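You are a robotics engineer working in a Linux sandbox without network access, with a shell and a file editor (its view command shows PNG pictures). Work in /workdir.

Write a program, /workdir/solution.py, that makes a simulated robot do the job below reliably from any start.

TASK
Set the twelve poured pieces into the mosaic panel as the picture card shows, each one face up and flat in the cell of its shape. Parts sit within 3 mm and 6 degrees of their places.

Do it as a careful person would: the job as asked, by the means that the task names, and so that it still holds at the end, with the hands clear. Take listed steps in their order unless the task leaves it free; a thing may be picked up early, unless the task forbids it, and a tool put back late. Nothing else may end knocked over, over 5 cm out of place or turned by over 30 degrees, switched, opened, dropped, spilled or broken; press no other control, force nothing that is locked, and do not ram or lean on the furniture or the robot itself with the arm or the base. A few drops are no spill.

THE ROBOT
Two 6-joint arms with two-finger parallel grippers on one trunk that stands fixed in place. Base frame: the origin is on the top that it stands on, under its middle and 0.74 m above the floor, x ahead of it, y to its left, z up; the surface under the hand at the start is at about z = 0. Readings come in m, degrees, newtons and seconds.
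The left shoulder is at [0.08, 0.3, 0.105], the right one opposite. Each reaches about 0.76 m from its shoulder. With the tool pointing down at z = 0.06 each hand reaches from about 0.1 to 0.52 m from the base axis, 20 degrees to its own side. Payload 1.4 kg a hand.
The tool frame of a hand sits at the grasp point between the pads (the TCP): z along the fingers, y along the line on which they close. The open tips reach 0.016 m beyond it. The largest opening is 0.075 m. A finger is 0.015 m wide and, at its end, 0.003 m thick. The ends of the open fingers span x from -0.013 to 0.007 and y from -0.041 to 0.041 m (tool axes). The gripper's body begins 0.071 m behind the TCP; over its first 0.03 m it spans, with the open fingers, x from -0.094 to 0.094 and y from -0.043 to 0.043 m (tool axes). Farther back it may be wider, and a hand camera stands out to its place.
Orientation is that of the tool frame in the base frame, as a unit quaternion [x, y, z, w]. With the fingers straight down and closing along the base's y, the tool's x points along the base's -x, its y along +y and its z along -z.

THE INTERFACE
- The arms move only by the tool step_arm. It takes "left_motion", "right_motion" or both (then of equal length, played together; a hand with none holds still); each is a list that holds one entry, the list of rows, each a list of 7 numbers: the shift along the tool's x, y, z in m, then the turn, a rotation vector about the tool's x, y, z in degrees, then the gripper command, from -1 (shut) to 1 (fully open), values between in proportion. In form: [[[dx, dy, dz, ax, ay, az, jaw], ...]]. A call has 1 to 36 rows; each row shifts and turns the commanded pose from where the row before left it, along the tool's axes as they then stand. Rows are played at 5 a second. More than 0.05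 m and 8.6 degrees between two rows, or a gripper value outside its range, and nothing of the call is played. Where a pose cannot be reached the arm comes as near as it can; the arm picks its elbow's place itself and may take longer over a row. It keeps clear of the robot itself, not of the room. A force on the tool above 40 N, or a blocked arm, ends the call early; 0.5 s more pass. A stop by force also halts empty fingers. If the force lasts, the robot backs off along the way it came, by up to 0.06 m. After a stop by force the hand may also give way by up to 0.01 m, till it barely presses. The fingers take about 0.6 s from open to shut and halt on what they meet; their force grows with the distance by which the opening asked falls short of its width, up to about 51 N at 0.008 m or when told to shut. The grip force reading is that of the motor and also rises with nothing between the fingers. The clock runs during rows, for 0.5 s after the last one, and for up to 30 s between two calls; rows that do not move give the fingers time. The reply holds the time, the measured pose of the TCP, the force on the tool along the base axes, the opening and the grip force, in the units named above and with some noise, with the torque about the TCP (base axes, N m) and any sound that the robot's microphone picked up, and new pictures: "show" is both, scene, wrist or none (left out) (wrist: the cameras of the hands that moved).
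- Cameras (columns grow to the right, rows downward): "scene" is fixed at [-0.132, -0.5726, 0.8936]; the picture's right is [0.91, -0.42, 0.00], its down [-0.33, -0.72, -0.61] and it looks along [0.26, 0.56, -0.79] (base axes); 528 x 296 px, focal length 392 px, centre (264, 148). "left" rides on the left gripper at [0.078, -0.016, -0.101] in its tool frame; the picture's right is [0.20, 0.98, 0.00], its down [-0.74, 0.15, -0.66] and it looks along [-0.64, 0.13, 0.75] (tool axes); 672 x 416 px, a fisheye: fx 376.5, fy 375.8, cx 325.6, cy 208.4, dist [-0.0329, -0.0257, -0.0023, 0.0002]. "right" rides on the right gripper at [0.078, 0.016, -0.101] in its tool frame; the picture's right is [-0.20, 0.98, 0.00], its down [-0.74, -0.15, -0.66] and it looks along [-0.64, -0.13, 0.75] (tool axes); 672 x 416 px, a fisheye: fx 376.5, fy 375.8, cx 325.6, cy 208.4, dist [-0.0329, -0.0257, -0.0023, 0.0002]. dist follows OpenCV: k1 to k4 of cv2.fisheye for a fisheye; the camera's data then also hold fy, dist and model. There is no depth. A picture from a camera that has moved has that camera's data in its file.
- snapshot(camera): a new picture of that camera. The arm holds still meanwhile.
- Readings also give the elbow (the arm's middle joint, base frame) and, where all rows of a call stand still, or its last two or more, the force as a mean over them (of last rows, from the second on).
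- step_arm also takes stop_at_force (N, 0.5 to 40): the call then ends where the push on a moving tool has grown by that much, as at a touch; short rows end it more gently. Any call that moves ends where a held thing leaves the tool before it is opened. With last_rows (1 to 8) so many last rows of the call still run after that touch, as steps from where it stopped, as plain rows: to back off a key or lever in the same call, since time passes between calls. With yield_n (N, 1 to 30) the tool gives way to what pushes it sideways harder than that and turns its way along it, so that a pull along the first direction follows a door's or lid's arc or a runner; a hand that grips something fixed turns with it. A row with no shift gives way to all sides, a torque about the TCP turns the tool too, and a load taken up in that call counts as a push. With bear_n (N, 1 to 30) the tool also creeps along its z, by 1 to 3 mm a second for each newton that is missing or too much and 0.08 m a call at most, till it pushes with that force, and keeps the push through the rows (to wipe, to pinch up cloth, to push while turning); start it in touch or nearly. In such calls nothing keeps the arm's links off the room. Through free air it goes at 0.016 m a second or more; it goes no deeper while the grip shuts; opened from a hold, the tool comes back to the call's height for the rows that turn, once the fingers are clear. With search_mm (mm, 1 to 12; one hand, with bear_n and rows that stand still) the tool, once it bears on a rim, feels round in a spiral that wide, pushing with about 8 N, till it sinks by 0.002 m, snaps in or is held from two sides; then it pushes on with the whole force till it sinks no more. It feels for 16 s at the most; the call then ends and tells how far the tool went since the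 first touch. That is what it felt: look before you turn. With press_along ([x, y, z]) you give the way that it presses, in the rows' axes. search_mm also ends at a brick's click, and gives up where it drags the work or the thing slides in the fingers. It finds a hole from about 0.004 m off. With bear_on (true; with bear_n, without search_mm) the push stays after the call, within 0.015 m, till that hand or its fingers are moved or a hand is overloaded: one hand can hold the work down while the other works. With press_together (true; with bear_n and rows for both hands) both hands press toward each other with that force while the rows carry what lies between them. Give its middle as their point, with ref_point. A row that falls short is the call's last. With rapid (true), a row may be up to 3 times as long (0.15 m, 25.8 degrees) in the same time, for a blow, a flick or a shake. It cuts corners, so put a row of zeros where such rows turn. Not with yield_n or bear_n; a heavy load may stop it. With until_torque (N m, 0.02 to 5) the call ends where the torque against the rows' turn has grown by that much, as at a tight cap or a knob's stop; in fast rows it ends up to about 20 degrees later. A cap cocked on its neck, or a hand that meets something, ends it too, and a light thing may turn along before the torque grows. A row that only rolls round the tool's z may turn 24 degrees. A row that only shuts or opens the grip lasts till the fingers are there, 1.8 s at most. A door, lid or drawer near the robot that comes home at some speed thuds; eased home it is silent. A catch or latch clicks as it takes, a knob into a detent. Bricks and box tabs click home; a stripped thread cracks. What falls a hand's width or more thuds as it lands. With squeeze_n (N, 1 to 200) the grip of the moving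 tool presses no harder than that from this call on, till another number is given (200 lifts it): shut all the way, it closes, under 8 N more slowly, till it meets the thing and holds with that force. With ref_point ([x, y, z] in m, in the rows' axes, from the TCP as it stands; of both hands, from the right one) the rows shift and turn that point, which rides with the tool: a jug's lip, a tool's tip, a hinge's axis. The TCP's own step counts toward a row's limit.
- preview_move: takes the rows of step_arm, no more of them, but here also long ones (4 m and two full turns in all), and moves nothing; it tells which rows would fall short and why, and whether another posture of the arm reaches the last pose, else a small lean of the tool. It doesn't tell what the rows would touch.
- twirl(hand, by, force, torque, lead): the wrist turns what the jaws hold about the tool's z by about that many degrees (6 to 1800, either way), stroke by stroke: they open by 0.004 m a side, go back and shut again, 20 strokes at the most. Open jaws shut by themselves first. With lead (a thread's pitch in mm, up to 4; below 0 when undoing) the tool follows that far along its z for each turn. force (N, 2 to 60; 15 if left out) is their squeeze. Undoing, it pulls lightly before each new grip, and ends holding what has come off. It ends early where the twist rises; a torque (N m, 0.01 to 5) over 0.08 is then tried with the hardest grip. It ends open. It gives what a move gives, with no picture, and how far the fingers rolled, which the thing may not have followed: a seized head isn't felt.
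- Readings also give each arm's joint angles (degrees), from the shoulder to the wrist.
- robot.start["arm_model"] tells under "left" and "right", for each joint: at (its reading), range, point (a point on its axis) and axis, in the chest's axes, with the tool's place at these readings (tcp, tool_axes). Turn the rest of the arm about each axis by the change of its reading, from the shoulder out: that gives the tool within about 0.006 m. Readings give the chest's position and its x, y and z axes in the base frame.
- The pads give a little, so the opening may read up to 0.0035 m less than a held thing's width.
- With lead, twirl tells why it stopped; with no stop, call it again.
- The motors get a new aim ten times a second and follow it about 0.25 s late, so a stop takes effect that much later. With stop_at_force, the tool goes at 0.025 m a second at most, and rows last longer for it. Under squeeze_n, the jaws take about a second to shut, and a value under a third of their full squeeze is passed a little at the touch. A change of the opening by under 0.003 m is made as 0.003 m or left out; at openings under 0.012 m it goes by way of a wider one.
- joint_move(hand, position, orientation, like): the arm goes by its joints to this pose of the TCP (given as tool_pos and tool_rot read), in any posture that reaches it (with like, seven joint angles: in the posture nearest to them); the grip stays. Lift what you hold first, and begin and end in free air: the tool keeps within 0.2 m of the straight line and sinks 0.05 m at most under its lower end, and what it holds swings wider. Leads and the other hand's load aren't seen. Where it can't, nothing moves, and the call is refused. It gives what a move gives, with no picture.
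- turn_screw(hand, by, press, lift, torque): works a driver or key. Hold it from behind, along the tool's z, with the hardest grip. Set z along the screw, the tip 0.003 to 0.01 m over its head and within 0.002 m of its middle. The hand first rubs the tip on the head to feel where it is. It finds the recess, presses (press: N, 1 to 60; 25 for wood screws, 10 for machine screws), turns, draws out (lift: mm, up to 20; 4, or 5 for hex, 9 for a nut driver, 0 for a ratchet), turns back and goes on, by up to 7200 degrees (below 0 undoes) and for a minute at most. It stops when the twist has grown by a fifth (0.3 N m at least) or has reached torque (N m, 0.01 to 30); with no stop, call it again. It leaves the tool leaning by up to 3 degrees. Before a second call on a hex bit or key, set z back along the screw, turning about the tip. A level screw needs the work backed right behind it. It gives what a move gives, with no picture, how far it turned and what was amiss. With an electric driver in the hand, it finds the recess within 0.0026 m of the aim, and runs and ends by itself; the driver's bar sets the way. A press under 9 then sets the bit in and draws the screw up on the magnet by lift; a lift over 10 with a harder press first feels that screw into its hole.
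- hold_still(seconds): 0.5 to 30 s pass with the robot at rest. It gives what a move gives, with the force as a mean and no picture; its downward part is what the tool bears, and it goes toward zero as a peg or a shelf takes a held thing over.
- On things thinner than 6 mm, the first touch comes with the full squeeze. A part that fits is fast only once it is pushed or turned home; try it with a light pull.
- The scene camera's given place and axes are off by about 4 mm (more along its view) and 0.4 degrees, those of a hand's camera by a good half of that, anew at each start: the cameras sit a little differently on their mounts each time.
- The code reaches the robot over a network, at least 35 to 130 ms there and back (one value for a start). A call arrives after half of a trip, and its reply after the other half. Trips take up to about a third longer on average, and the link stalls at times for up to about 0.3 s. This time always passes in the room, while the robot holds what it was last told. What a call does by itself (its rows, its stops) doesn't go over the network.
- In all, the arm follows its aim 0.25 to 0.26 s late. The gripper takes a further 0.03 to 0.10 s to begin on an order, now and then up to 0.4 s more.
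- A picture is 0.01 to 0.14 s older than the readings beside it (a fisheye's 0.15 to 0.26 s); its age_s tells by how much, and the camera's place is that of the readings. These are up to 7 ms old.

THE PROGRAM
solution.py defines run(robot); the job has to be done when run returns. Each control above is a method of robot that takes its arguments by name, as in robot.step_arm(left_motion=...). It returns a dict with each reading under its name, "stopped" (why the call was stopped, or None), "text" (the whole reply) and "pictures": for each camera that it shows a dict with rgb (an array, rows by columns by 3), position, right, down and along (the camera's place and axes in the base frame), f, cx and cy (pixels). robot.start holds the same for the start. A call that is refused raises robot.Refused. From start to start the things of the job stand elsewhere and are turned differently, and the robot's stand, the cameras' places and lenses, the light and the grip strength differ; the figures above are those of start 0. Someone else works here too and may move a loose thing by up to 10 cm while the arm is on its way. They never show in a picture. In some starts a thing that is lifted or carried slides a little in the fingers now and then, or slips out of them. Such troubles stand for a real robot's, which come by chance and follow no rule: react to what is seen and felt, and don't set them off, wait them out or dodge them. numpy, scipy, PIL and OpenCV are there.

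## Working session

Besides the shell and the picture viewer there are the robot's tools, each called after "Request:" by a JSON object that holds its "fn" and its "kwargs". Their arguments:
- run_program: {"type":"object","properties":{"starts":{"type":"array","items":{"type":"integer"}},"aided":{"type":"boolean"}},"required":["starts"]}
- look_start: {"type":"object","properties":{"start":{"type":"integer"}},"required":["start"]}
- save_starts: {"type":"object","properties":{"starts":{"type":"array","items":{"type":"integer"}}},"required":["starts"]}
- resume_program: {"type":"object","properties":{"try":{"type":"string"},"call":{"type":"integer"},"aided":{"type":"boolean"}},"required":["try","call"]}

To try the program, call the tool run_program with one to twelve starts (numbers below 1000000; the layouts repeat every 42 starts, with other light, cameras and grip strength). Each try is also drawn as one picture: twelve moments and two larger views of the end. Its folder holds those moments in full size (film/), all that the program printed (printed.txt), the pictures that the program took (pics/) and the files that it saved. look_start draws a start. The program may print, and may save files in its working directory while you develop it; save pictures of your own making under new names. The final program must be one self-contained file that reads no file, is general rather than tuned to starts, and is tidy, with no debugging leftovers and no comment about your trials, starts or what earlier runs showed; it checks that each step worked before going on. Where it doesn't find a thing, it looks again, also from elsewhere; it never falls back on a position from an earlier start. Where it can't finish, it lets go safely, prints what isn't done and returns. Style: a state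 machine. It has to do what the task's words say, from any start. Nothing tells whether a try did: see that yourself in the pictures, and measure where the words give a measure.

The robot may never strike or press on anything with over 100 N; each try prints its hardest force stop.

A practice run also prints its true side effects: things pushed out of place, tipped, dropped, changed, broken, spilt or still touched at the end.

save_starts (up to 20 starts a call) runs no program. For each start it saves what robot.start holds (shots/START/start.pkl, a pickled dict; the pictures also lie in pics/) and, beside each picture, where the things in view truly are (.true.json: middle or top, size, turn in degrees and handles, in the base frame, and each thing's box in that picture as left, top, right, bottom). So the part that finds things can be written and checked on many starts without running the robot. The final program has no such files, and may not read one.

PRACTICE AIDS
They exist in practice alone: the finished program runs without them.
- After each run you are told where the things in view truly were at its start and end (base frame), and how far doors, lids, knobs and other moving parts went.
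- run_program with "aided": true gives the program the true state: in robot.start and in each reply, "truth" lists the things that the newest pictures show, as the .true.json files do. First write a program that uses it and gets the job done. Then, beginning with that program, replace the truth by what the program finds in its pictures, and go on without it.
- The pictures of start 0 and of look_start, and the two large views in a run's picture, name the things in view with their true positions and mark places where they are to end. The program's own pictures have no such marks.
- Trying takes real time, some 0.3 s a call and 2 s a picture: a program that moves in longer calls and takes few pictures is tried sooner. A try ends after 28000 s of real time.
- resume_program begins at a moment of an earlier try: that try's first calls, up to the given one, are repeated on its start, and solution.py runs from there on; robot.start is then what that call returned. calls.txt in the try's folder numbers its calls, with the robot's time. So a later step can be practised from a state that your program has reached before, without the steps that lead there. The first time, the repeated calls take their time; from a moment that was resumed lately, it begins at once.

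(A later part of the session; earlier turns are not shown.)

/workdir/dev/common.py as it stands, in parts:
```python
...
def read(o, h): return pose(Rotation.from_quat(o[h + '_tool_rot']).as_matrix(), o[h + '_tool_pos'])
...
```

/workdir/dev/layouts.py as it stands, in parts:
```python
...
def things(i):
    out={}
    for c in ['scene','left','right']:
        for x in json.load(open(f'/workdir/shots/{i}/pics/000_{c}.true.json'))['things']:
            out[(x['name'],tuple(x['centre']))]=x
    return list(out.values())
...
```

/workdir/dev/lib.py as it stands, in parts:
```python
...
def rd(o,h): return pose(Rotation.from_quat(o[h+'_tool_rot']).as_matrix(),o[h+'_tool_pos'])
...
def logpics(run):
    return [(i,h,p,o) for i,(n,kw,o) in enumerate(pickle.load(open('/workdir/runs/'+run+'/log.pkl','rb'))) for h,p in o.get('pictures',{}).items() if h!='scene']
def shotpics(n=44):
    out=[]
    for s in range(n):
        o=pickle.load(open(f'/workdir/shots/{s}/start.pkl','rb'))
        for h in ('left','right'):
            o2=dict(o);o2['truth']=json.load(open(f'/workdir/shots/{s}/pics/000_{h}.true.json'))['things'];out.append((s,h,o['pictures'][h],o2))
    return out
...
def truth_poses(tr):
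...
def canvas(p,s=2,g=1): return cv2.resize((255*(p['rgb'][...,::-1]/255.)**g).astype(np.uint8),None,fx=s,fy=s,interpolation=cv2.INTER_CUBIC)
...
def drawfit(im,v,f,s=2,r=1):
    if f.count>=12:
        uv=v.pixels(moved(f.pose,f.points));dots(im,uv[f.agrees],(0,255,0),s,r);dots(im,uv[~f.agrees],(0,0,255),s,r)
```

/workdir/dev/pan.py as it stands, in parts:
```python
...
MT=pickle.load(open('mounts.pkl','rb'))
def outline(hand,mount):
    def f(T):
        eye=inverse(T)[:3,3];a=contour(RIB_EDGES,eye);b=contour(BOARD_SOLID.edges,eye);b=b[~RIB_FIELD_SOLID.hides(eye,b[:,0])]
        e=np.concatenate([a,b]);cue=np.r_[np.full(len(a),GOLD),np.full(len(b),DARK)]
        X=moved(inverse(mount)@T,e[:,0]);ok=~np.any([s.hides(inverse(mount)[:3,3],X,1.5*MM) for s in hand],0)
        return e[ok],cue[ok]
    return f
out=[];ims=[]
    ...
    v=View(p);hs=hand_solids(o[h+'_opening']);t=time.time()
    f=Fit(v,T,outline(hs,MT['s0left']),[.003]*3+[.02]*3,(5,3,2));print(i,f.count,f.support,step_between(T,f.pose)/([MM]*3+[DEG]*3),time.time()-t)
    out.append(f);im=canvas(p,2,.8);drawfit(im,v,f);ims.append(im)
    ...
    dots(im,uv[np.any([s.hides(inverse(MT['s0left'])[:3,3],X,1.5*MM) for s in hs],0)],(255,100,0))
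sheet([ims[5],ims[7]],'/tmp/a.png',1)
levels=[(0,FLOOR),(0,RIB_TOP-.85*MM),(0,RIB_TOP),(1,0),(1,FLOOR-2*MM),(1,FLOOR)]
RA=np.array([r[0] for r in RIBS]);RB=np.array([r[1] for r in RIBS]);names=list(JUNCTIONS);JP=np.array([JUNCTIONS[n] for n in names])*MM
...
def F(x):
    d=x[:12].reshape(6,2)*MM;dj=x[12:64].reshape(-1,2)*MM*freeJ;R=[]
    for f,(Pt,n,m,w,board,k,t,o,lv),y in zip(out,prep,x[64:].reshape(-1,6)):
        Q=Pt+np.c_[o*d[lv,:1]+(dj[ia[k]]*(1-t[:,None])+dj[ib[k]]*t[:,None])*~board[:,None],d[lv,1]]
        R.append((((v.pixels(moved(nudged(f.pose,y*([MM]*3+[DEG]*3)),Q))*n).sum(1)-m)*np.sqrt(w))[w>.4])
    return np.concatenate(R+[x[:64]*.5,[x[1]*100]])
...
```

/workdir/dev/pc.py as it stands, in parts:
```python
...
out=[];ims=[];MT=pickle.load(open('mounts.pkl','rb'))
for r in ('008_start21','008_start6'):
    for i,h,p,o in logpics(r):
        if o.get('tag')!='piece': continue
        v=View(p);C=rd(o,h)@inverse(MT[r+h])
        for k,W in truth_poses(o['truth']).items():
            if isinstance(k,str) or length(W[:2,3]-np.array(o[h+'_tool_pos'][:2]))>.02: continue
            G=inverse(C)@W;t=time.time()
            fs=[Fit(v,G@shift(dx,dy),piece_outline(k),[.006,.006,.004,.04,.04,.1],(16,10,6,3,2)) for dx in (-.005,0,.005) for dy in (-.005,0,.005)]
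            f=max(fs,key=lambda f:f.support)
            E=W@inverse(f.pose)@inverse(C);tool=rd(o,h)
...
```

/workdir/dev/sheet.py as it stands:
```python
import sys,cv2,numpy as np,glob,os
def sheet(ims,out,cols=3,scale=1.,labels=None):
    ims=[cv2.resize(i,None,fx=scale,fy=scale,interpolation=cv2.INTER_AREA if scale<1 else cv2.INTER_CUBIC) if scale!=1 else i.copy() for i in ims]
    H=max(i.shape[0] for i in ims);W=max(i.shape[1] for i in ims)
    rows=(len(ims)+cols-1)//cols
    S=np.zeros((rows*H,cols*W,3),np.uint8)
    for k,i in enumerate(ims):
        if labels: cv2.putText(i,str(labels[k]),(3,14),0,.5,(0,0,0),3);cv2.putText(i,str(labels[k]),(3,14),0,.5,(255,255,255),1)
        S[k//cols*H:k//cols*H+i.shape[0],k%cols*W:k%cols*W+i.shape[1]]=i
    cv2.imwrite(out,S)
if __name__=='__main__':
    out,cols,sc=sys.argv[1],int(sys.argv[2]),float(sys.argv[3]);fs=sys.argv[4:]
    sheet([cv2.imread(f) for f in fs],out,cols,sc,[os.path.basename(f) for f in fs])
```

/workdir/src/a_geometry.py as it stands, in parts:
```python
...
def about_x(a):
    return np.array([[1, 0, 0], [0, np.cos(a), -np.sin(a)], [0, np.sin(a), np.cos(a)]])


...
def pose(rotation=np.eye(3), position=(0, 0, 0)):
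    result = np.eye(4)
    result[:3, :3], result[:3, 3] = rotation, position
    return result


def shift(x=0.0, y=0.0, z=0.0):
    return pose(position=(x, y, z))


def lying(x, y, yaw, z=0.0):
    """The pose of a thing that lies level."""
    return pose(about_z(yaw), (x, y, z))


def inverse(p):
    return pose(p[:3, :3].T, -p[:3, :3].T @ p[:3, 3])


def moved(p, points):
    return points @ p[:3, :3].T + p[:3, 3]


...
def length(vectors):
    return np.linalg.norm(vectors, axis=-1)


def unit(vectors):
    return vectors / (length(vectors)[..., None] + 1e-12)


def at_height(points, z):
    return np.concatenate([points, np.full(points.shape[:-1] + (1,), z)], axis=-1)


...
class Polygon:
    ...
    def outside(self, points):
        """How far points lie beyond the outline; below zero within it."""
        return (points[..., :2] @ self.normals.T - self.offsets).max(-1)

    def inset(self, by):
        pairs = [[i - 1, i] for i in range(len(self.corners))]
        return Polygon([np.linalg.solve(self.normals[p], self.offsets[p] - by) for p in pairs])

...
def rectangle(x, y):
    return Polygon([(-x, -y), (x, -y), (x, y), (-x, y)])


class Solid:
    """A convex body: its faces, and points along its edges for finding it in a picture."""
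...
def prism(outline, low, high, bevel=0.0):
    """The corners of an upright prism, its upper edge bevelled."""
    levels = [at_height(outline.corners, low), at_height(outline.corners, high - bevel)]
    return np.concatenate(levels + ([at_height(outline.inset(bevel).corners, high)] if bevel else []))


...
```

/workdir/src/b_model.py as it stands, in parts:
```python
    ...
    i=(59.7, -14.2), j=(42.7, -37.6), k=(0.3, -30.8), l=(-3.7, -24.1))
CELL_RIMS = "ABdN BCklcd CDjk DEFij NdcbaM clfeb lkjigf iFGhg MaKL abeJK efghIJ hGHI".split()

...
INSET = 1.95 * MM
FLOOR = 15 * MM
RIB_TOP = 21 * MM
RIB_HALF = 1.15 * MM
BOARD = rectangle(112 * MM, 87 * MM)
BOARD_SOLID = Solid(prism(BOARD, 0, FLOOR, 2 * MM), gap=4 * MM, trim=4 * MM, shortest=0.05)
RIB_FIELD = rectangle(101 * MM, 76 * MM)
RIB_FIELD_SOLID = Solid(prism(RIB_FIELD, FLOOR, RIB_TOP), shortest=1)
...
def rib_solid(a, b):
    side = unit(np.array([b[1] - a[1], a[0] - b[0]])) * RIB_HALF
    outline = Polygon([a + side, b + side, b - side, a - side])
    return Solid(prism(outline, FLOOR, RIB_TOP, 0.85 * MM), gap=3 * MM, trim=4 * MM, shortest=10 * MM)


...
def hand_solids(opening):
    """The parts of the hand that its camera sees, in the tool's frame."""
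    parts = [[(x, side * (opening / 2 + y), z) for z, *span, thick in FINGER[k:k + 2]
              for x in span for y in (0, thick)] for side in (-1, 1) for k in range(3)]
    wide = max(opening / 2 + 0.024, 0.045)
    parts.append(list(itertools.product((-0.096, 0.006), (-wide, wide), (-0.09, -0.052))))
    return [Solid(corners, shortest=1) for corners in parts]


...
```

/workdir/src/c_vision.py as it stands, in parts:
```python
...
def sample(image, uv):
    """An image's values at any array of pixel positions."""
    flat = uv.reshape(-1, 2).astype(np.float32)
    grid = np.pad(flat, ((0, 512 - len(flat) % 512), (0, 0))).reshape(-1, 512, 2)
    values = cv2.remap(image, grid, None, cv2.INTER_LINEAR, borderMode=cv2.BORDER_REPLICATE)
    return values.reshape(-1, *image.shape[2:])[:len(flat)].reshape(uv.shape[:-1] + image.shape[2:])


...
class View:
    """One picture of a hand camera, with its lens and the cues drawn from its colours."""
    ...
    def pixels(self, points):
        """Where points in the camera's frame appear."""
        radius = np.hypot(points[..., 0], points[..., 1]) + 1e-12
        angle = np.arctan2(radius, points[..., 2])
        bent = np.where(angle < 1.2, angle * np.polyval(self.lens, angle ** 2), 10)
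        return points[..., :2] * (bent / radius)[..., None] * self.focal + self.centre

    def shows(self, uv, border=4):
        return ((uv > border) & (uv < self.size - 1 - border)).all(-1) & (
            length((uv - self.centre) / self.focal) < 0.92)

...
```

View /tmp/a.png

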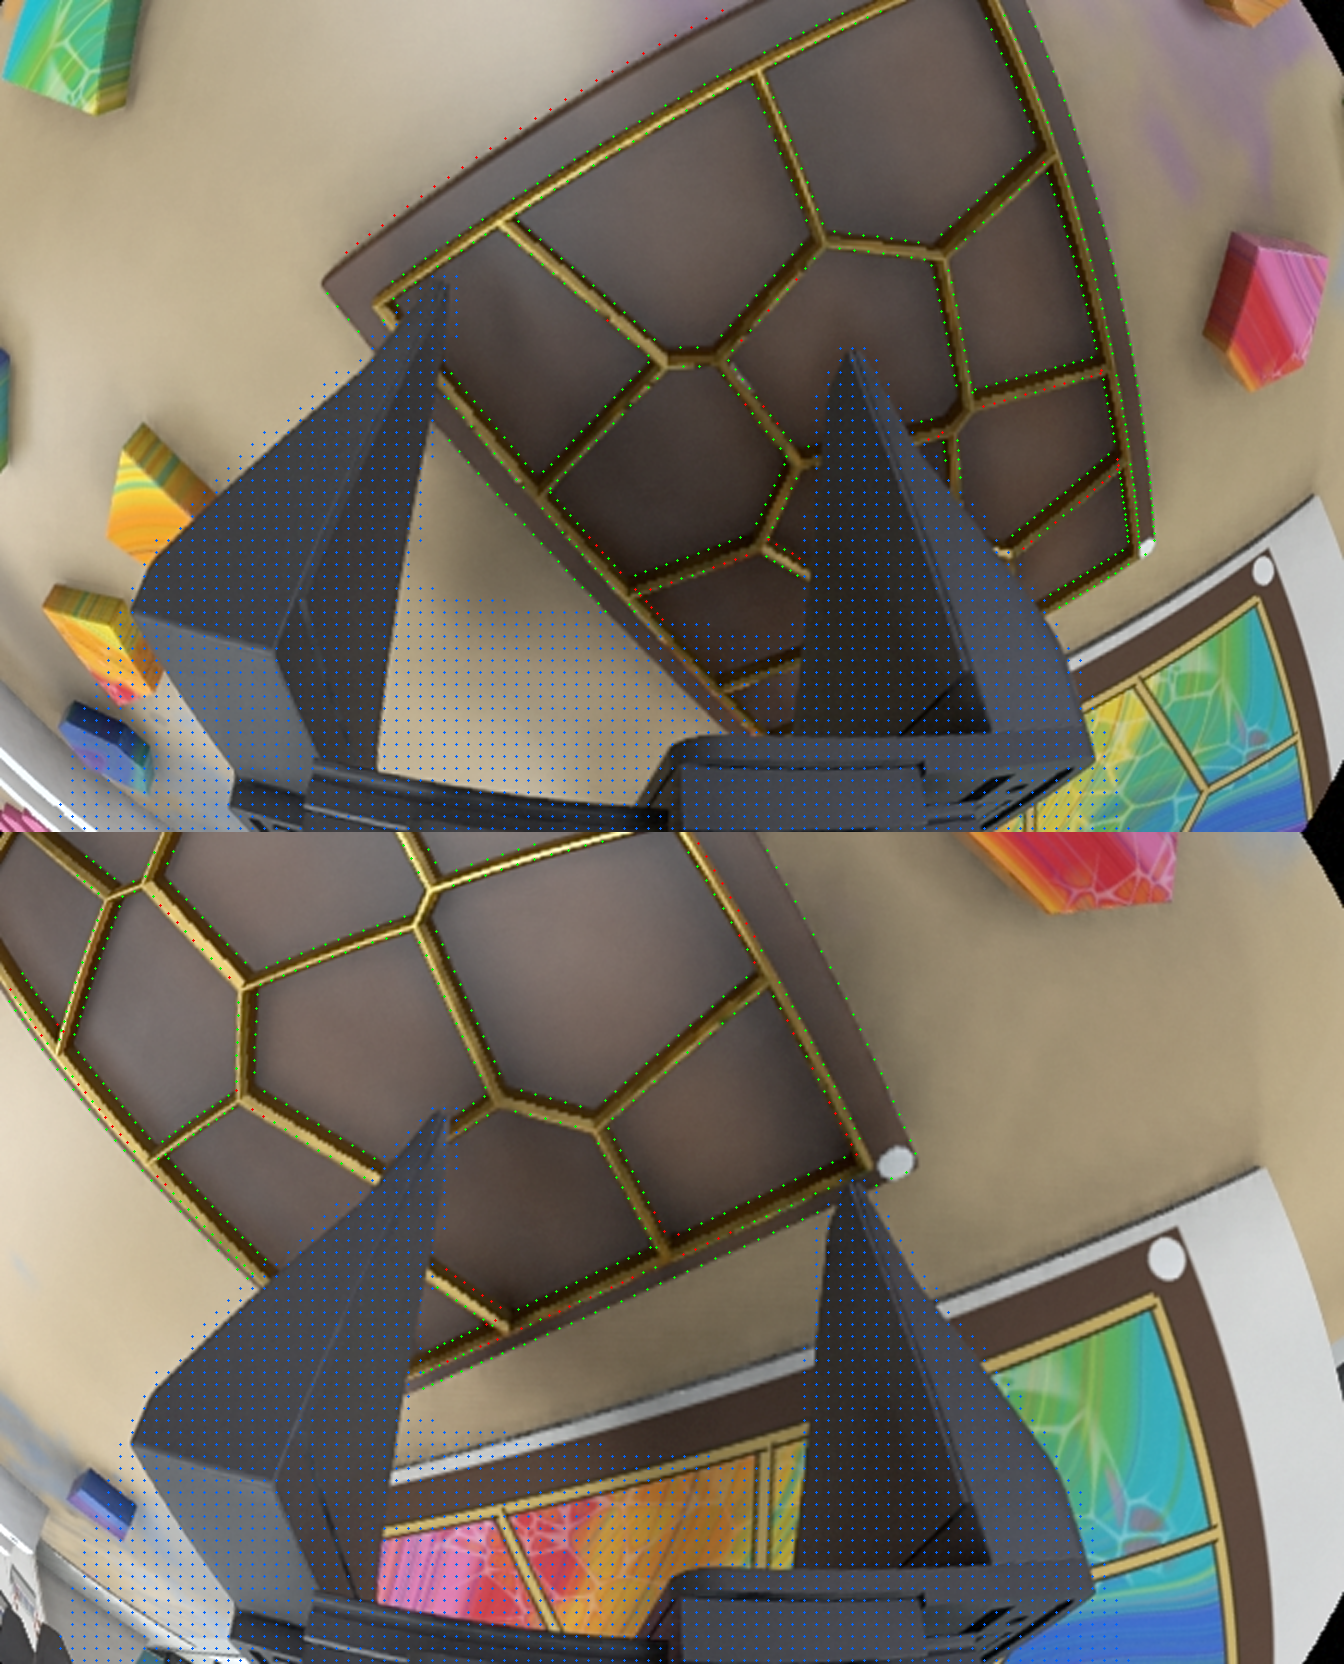

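```bash
cd /workdir/dev; python - <<'E'
s=open('../src/b_model.py').read()
s=s.replace("FLOOR = 15 * MM","FLOOR = 14 * MM")
s=s.replace("BOARD_SOLID = Solid(prism(BOARD, 0, FLOOR, 2 * MM), gap=4 * MM, trim=4 * MM, shortest=0.05)",
"BOARD_SOLID = Solid([*prism(BOARD, 1.5 * MM, FLOOR, 1.5 * MM), *at_height(BOARD.inset(1.5 * MM).corners, 0)],\n                    gap=4 * MM, trim=4 * MM, shortest=0.05)")
s=s.replace("RIB_TOP, 0.85 * MM)","RIB_TOP, 0.6 * MM)").replace("(-0.096, 0.006), (-wide, wide), (-0.09, -0.052)","(-0.096, 0.006), (-wide, wide), (-0.09, -0.067)")
open('../src/b_model.py','w').write(s)
s=open('pan.py').read()
s=s.replace("levels=[(0,FLOOR),(0,RIB_TOP-.85*MM),(0,RIB_TOP),(1,0),(1,FLOOR-2*MM),(1,FLOOR)]","levels=[(0,FLOOR),(0,RIB_TOP-.6*MM),(0,RIB_TOP),(1,1.5*MM),(1,FLOOR-1.5*MM),(1,FLOOR),(1,0)]")
s=s.replace("x[:12].reshape(6,2)","x[:14].reshape(7,2)").replace("12:64","14:66").replace("64","66")
s=s.replace("f=Fit(v,T,","f=Fit(v,T@shift(z=.001),")
s=s.replace("sheet([ims[5],ims[7]]","""for r in ('008_start21','008_start6'):
    for i,h,p,o in logpics(r):
        W=truth_poses(o['truth']).get('panel')
        if W is None or 'tag' not in o: continue
        v=View(p);hs=hand_solids(o[h+'_opening']);G=MT[r+h]@inverse(rd(o,h))@W
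        f=max([Fit(v,G@shift(x,y),outline(hs,MT[r+h]),[.01,.01,.005]+[.03]*3,(12,8,5,3,2)) for x in (-.014,-.007,0,.007,.014) for y in (-.014,-.007,0,.007,.014)],key=lambda f:f.support*f.count)
        print(r,i,h,o['tag'],f.count,'%.2f'%f.support)
        if f.support>.7 and f.count>250: out.append(f);im=canvas(p,2,.8);drawfit(im,v,f);ims.append(im)
sheet([ims[5],ims[11]]""")
open('pan.py','w').write(s)
E
python pan.py
```

```text
5 862 0.925754060324826 [-0.14  0.08  0.78  0.24  0.32  0.01] 0.020715713500976562
6 738 0.8739837398373984 [-0.23 -0.07  1.04  0.26  0.11  0.01] 0.017682552337646484
7 735 0.8503401360544217 [ 0.03  0.04  1.11 -0.19  0.33 -0.08] 0.019208669662475586
8 738 0.9146341463414634 [ 0.14 -0.15  1.28  0.32  0.08 -0.09] 0.018802404403686523
9 832 0.8701923076923077 [ 0.18  0.14  0.73  0.45 -0.26  0.05] 0.0185091495513916
10 737 0.9118046132971506 [ 0.14  0.03  1.51  0.    0.23 -0.03] 0.017090797424316406
11 475 0.9284210526315789 [ 0.01  0.01  0.96 -0.21  0.54 -0.01] 0.014102458953857422
12 547 0.9524680073126143 [ 0.21 -0.14  1.5   0.38  0.11 -0.03] 0.015361309051513672
13 503 0.8966202783300199 [-0.24  0.2   0.87  0.36  0.14  0.04] 0.014206409454345703
14 448 0.9508928571428571 [ 0.06 -0.14  1.69  0.39  0.1  -0.06] 0.013597726821899414
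15 298 0.9026845637583892 [ 0.49 -0.49  2.49  0.2  -0.19 -0.23] 0.011694192886352539
008_start21 3 right survey 0 0.00
008_start21 3 left survey 709 0.92
008_start21 4 right survey 0 0.00
008_start21 4 left survey 880 0.90
008_start21 5 right survey 601 0.97
008_start21 5 left survey 0 0.00
008_start21 6 right survey 992 0.93
008_start21 6 left survey 0 0.00
008_start21 7 right jaw 156 0.97
008_start21 7 left jaw 0 0.00
008_start21 8 right jaw 302 0.93
008_start21 8 left jaw 0 0.00
008_start21 9 right jaw 450 0.91
008_start21 9 left jaw 0 0.00
008_start21 10 right jaw 452 0.91
008_start21 10 left jaw 0 0.00
008_start21 11 right jaw 451 0.91
008_start21 11 left jaw 0 0.00
008_start21 13 left piece 244 0.90
008_start21 14 left piece 0 0.00
008_start21 15 left piece 594 0.86
008_start21 16 left piece 383 0.80
008_start21 17 left piece 187 0.93
008_start21 18 left piece 0 0.00
008_start21 19 left piece 418 0.85
008_start21 20 left piece 61 0.89
008_start21 21 left piece 317 0.89
008_start21 22 left piece 285 0.84
008_start21 23 left piece 68 0.94
008_start21 24 left piece 0 0.00
008_start21 27 right piece 125 0.96
008_start21 28 right piece 157 0.96
008_start21 29 right piece 280 0.87
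008_start21 30 right piece 597 0.77
008_start21 31 right piece 181 0.90
008_start21 32 right piece 101 0.99
008_start21 33 right piece 0 0.00
008_start21 34 right piece 515 0.84
008_start21 35 right piece 0 0.00
008_start21 36 right piece 226 0.97
008_start21 37 right piece 20 0.20
008_start21 38 right piece 498 0.79
008_start6 3 right survey 0 0.00
008_start6 3 left survey 812 0.97
008_start6 4 right survey 0 0.00
008_start6 4 left survey 845 0.94
008_start6 5 right survey 478 0.97
008_start6 5 left survey 0 0.00
008_start6 6 right survey 1050 0.95
008_start6 6 left survey 0 0.00
008_start6 7 right jaw 185 0.94
008_start6 7 left jaw 0 0.00
008_start6 8 right jaw 349 0.95
008_start6 8 left jaw 0 0.00
008_start6 9 right jaw 395 0.96
008_start6 9 left jaw 0 0.00
008_start6 10 right jaw 399 0.96
008_start6 10 left jaw 0 0.00
008_start6 11 right jaw 393 0.97
008_start6 11 left jaw 0 0.00
008_start6 13 left piece 563 0.86
008_start6 14 left piece 18 0.94
008_start6 15 left piece 492 0.83
008_start6 16 left piece 0 0.00
008_start6 17 left piece 225 0.96
008_start6 18 left piece 170 0.83
008_start6 19 left piece 0 0.00
008_start6 20 left piece 0 0.00
008_start6 21 left piece 630 0.88
008_start6 22 left piece 392 0.82
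008_start6 23 left piece 383 0.92
008_start6 24 left piece 0 0.00
008_start6 27 right piece 0 0.00
008_start6 28 right piece 325 0.89
008_start6 29 right piece 366 0.93
008_start6 30 right piece 138 0.83
008_start6 31 right piece 59 0.24
008_start6 32 right piece 426 0.89
[10273  7160  2728  1441  1832   284   217]
0.2671360167515396 0.1880729196888667
[[ 0.13 -0.  ]
 [-0.15  0.26]
 [ 0.25 -0.09]
 [-0.24  1.28]
 [-0.19  0.36]
 [ 1.1  -0.74]
 [-0.28  0.43]]
{'A': [-100.0, -75.0], 'B': [-49.41, -75.0], 'C': [-13.11, -75.0], 'D': [52.95, -75.0], 'E': [100.0, -75.0], 'F': [100.0, -19.29], 'G': [100.0, 41.3], 'H': [100.0, 75.0], 'I': [38.03, 75.0], 'J': [-3.24, 75.0], 'K': [-57.73, 75.0], 'L': [-100.0, 75.0], 'M': [-100.0, 25.73], 'N': [-100.0, -22.76], 'a': [-62.09, 34.13], 'b': [-46.11, 22.15], 'c': [-44.75, -14.14], 'd': [-60.84, -27.99], 'e': [-8.56, 36.0], 'f': [10.16, 15.73], 'g': [46.72, 19.09], 'h': [52.53, 29.39], 'i': [59.7, -14.1], 'j': [42.79, -37.67], 'k': [0.23, -30.77], 'l': [-3.68, -24.06]}
```

View /tmp/a.png

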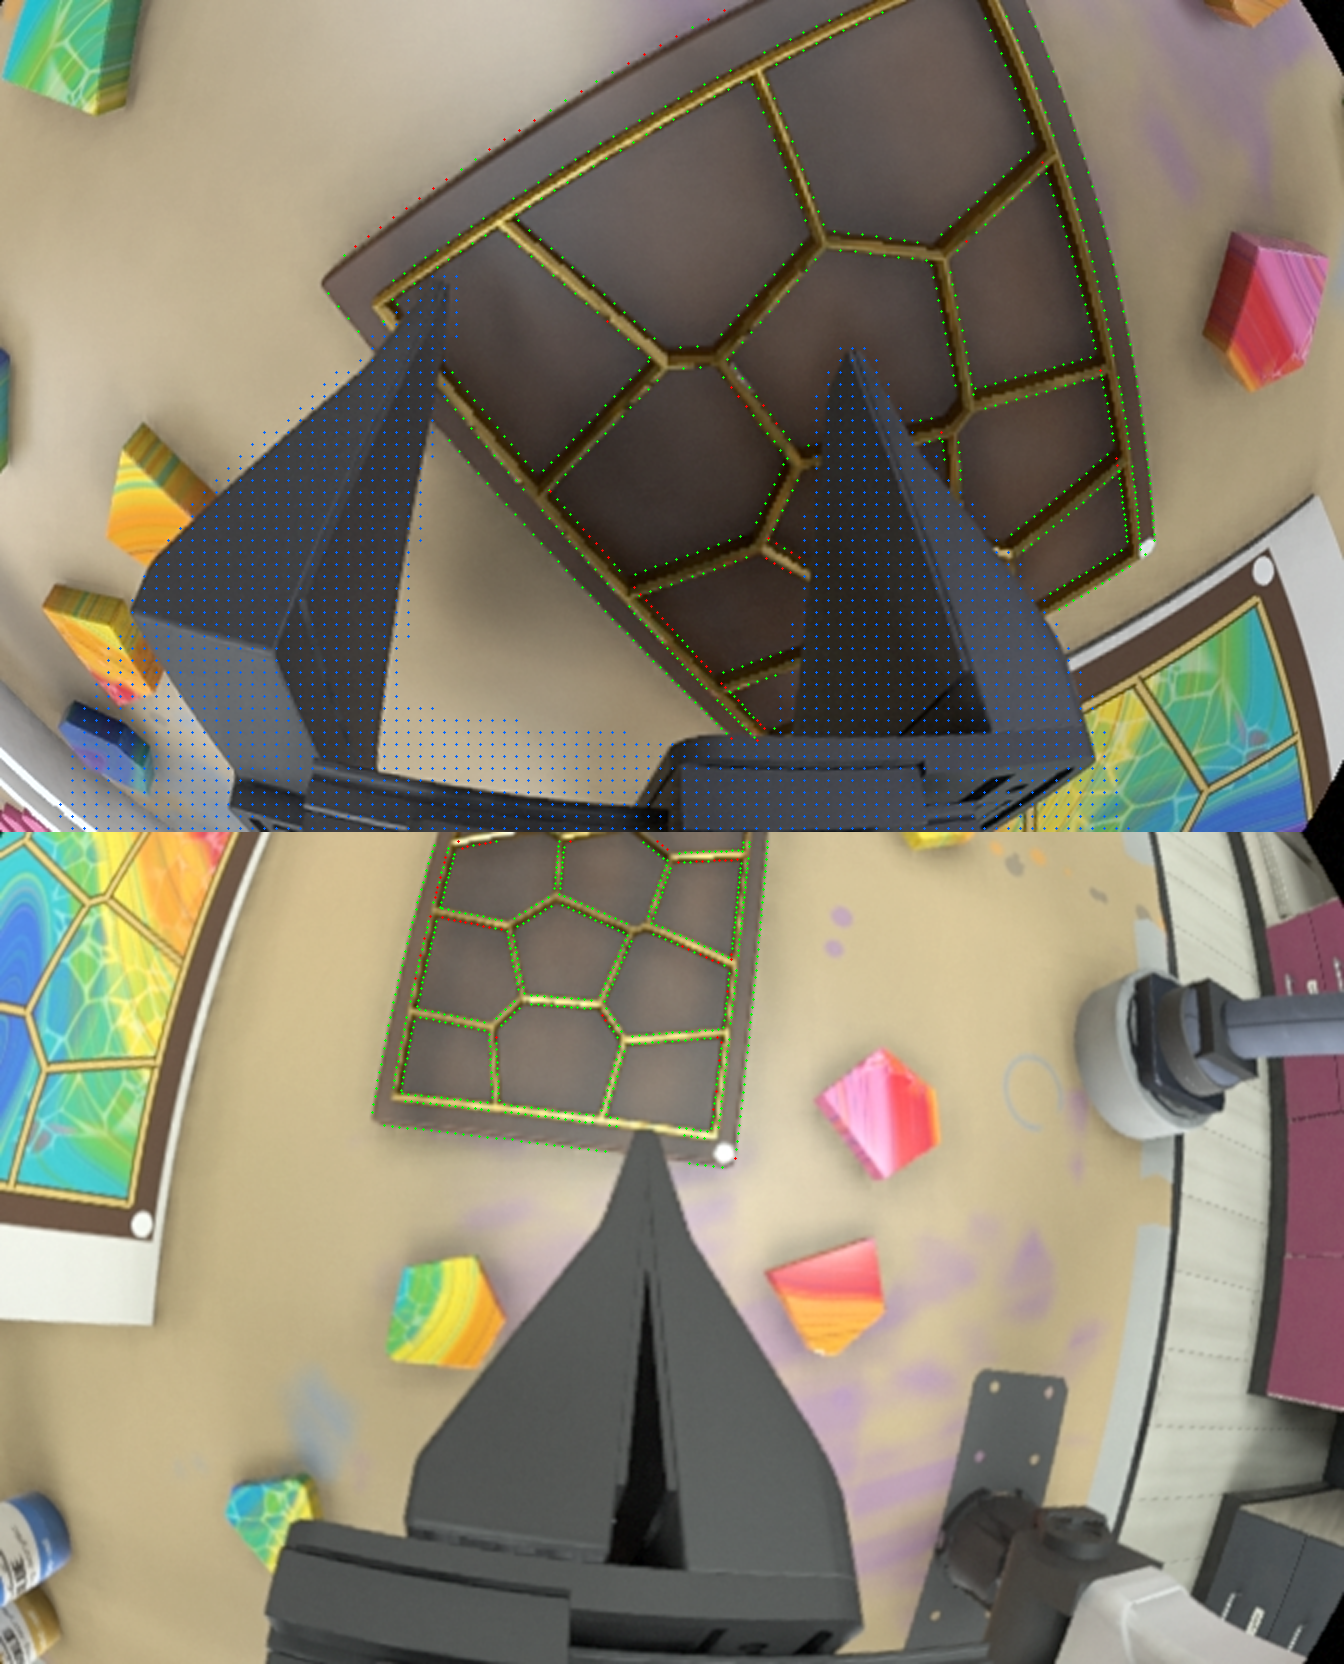

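```bash
cd /workdir/dev; python - <<'E'
s=open('../src/b_model.py').read()
a=s.index("    A=(-100");b=s.index("CELL_RIMS =")
s=s[:a]+'''    A=(-100, -75), B=(-49.4, -75), C=(-13.1, -75), D=(53, -75), E=(100, -75), F=(100, -19.3),
    G=(100, 41.35), H=(100, 75), I=(38, 75), J=(-3.2, 75), K=(-57.7, 75), L=(-100, 75),
    M=(-100, 25.8), N=(-100, -22.8), a=(-62.1, 34.15), b=(-46.1, 22.2), c=(-44.8, -14.1),
    d=(-60.85, -28), e=(-8.6, 36), f=(10.2, 15.7), g=(46.7, 19.1), h=(52.5, 29.4),
    i=(59.7, -14.1), j=(42.8, -37.65), k=(0.25, -30.8), l=(-3.7, -24.05))
'''+s[b:]
a=s.index("RIB_HALF =");b=s.index("RIB_FIELD =")
s=s[:a]+'''RIB_SECTION = np.array([(1.28, 14), (1.0, 20.65), (0.75, 20.95)]) * MM
BOARD = rectangle(111.8 * MM, 86.8 * MM)
BOARD_SOLID = Solid([*prism(BOARD, 2.4 * MM, FLOOR, 1.2 * MM), *at_height(BOARD.inset(1.8 * MM).corners, 0)],
                    gap=4 * MM, trim=4 * MM, shortest=0.05)
'''+s[b:]
a=s.index("    side = unit(np.array([b[1]");b=s.index("RIBS = ")
s=s[:a]+'''    across = unit(np.array([b[1] - a[1], a[0] - b[0]]))
    corners = [(*(end + side * half * across), z) for end in (a, b) for side in (-1, 1) for half, z in RIB_SECTION]
    return Solid(corners, gap=3 * MM, trim=4 * MM, shortest=10 * MM)


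'''+s[b:]
open('../src/b_model.py','w').write(s)
E
cat > t.py <<'E'
from lib import *
from layouts import things
D={}
for i in range(42):
    T=things(i)
    for t in T:
        if 'piece' in t['name']: continue
        Q=lying(*t['centre'][:2],t['yaw']*DEG);R=rectangle(t['size'][0]/2,t['size'][1]/2)
        d=sorted(R.outside(moved(inverse(Q),np.array([p['centre'] for p in T if 'piece' in p['name']]))))
        D.setdefault((t['name'],tuple(t['size'])),[]).append((round(d[0]*1000),i))
    P=np.array([p['centre'] for p in T if 'piece' in p['name']]);d=length(P[:,None]-P)+np.eye(len(P));D.setdefault(('pp',),[]).append((round(d.min()*1000),i))
    D.setdefault(('n',),[]).append((len(P),i))
for k,v in D.items(): print(k,len(v),sorted(v)[:7])
P=[p for p in logpics('008_start21')+logpics('008_start6') if p[3].get('tag')=='survey']
sheet([p[2]['rgb'][...,::-1] for p in P[:8]],'/tmp/a.png',2,1.2,[f'{p[0]}{p[1]}' for p in P])
print([t for t in P[1][3]['truth'] if 'card' in t['name']])
E
python t.py
```

```text
('mosaic panel', (0.224, 0.174, 0.021)) 42 [(38, 12), (40, 37), (41, 33), (46, 16), (46, 27), (46, 40), (47, 19)]
('paint bottle', (0.054, 0.054, 0.186)) 39 [(56, 12), (58, 39), (65, 38), (67, 8), (69, 13), (70, 4), (78, 25)]
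('grooved mold wall', (0.28, 0.022, 0.04)) 76 [(48, 36), (48, 38), (51, 1), (51, 40), (52, 32), (59, 8), (60, 30)]
('pp',) 42 [(69, 41), (81, 36), (82, 9), (82, 22), (85, 12), (85, 16), (85, 21)]
('n',) 42 [(10, 23), (10, 27), (11, 4), (11, 8), (11, 11), (11, 26), (11, 33)]
('picture card', (0.42, 0.193, 0.265)) 13 [(43, 30), (46, 4), (51, 39), (52, 33), (54, 23), (55, 41), (56, 11)]
('round mold core', (0.04, 0.04, 0.018)) 8 [(262, 40), (284, 29), (285, 11), (288, 24), (291, 33), (329, 14), (336, 16)]
('mold base plate', (0.29, 0.124, 0.075)) 1 [(313, 37)]
[]
```

View /tmp/a.png

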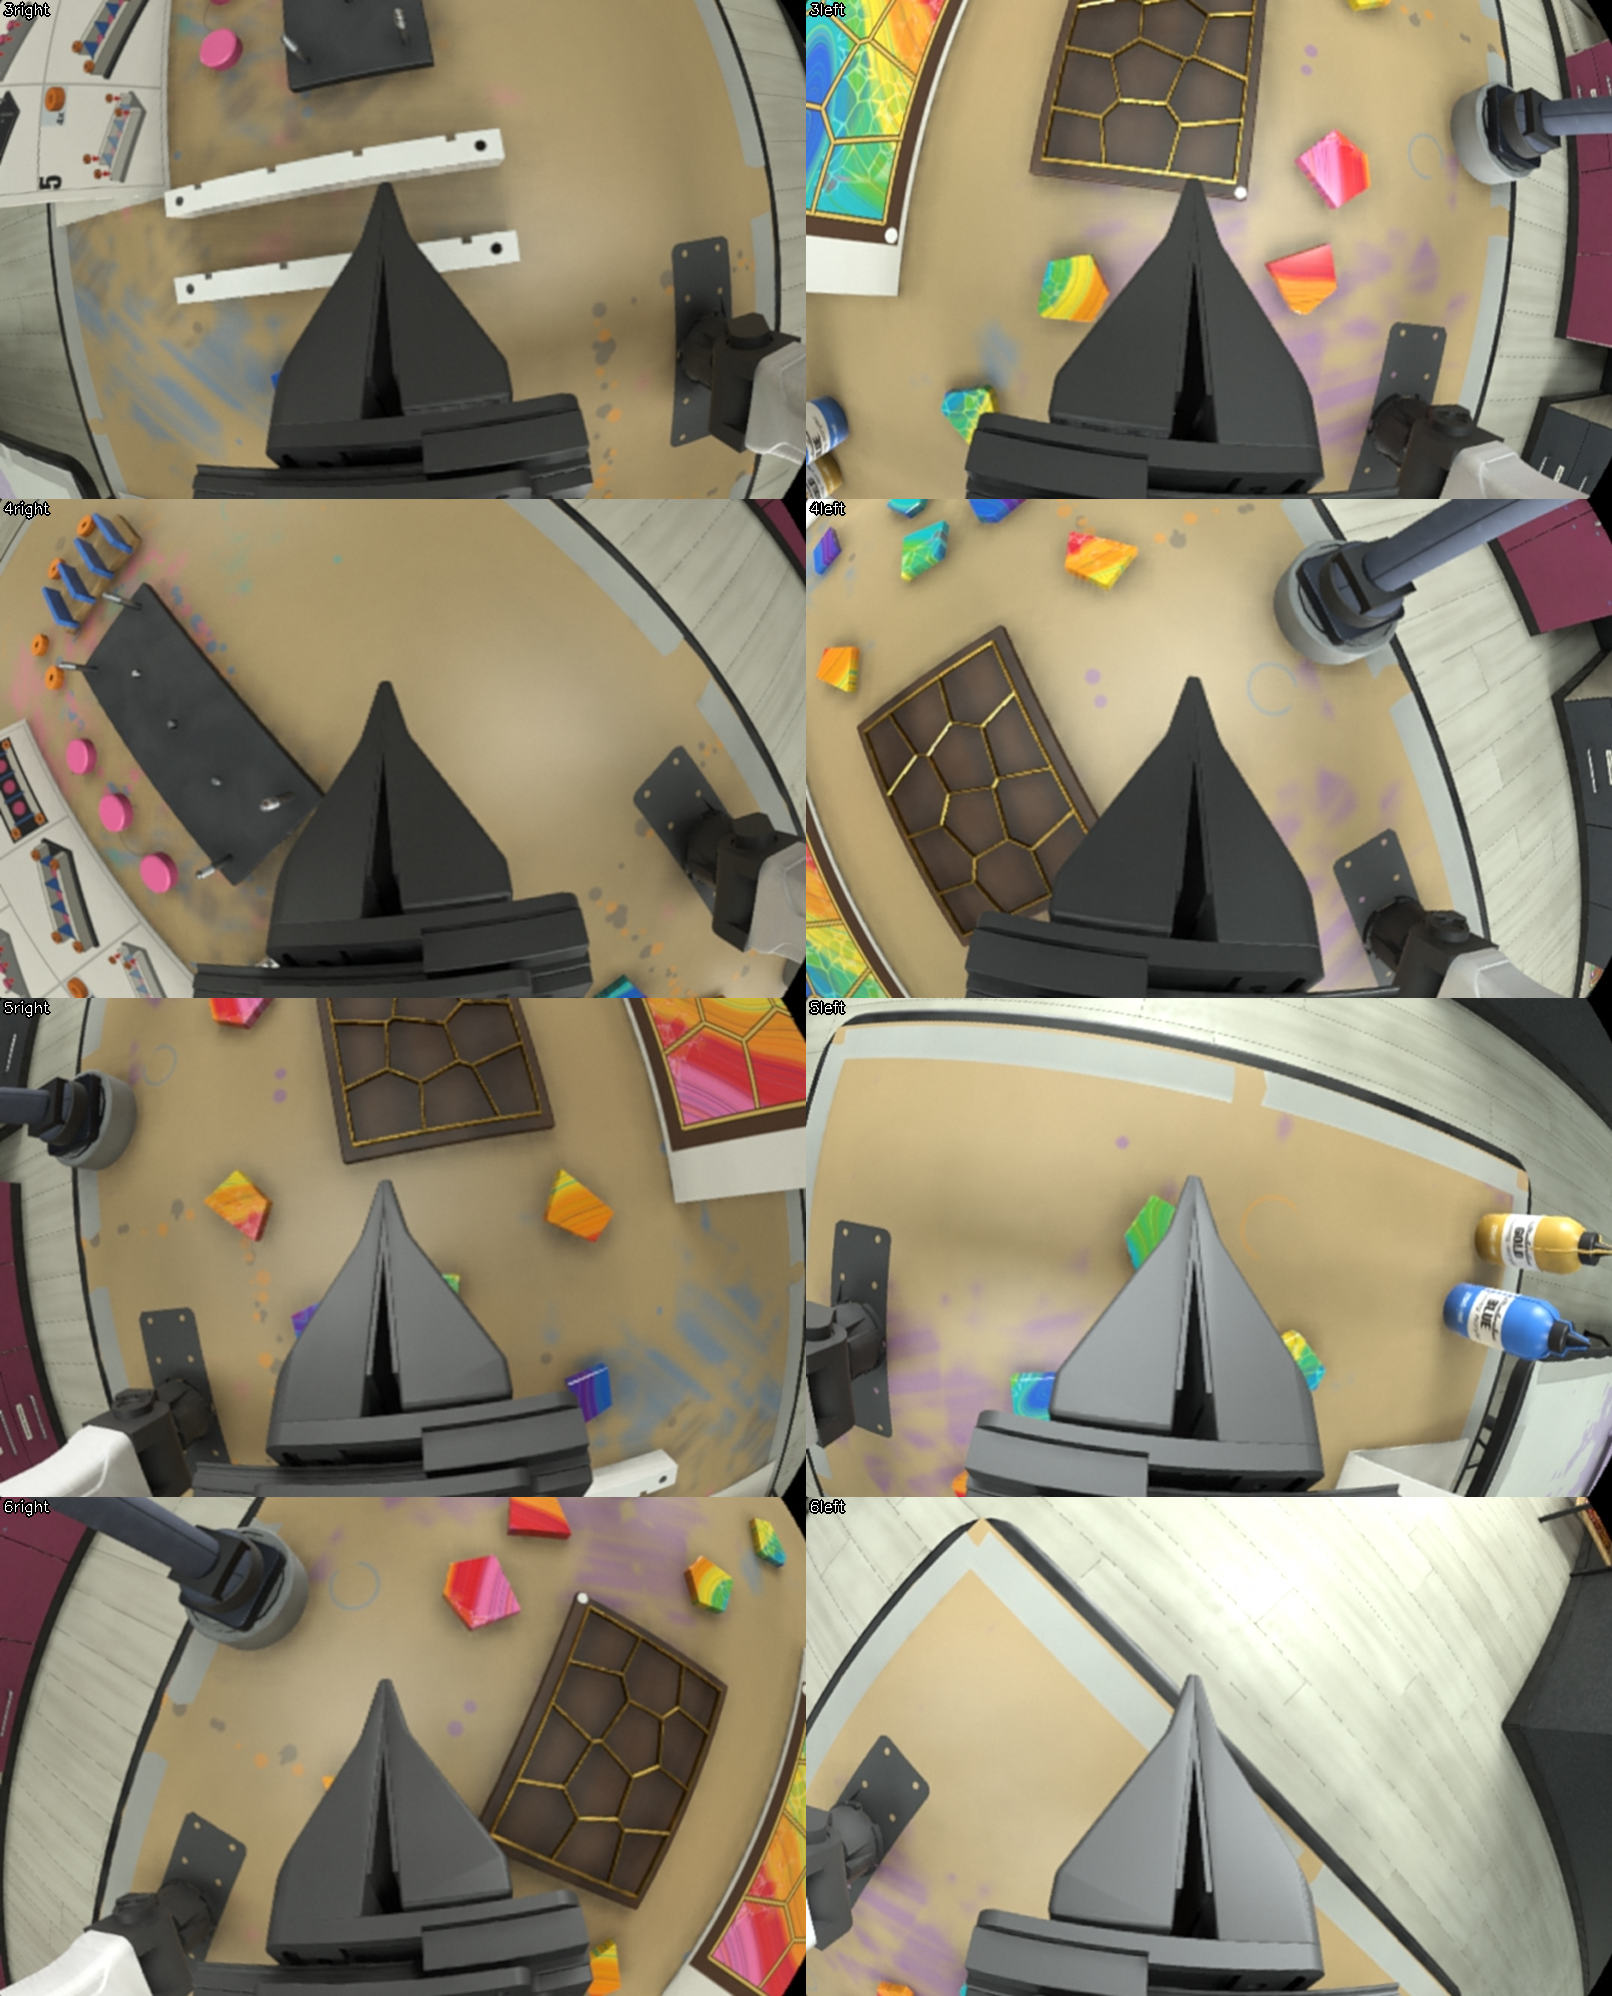

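```bash
cd /workdir/dev; cat > t.py <<'E'
from lib import *
from layouts import things
MT=pickle.load(open('mounts.pkl','rb'))
ims=[];bs=[]
for s,h,p,o in shotpics(42):
    T=things(s);c=[t for t in T if 'card' in t['name']];v=View(p);C=rd(o,h)@inverse(MT[f's{s}{h}'])
    if c and len(ims)<16:
        c=c[0];W=lying(*c['centre'][:2],c['yaw']*DEG)@shift(0,-.0965,0)@pose(about_x(63*DEG))
        X=at_height(np.stack(np.meshgrid(np.arange(-.24,.24,.001),np.arange(.32,-.02,-.001)),-1),0)
        uv=v.pixels(moved(inverse(C)@W,X));im=sample(p['rgb'],uv)[...,::-1]*v.shows(uv)[...,None].astype(np.uint8);im=im.copy()
        cv2.rectangle(im,(30,23),(450,320),(0,0,255));ims.append(im);print(s,h,c['centre'],c['yaw'])
for r in ('008_start21','008_start6'):
  for i,h,p,o in logpics(r):
    for t in o['truth']:
        if 'bottle' in t['name'] and o.get('tag')=='survey':
            v=View(p);C=rd(o,h)@inverse(MT[r+h]);d=t['centre'][:2]-C[:2,3];W=lying(*t['centre'][:2],np.arctan2(d[1],d[0])-np.pi/2)@pose(about_x(90*DEG))
            X=at_height(np.stack(np.meshgrid(np.arange(-.06,.06,.0005),np.arange(.22,-.04,-.0005)),-1),0);uv=v.pixels(moved(inverse(C)@W,X))
            im=(sample(p['rgb'],uv)[...,::-1]*v.shows(uv)[...,None].astype(np.uint8)).copy()
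            for z in range(0,200,20): cv2.line(im,(0,440-2*z),(15,440-2*z),(0,0,255))
            bs.append(im)
sheet(ims,'/tmp/a.png',4);sheet(bs,'/tmp/b.png',8)
E
python t.py
```

```text
4 left [0.584, 0.09, 0.133] -90.0
4 right [0.584, 0.09, 0.133] -90.0
7 left [0.59, 0.128, 0.133] -88.0
7 right [0.59, 0.128, 0.133] -88.0
8 left [0.599, -0.081, 0.133] -92.0
8 right [0.599, -0.081, 0.133] -92.0
11 left [0.639, 0.128, 0.133] -89.0
11 right [0.639, 0.128, 0.133] -89.0
20 left [0.613, 0.176, 0.133] -91.0
20 right [0.613, 0.176, 0.133] -91.0
23 left [0.592, 0.032, 0.133] -92.0
23 right [0.592, 0.032, 0.133] -92.0
27 left [0.616, 0.028, 0.133] -92.0
27 right [0.616, 0.028, 0.133] -92.0
30 left [0.58, 0.217, 0.133] -91.0
30 right [0.58, 0.217, 0.133] -91.0
```

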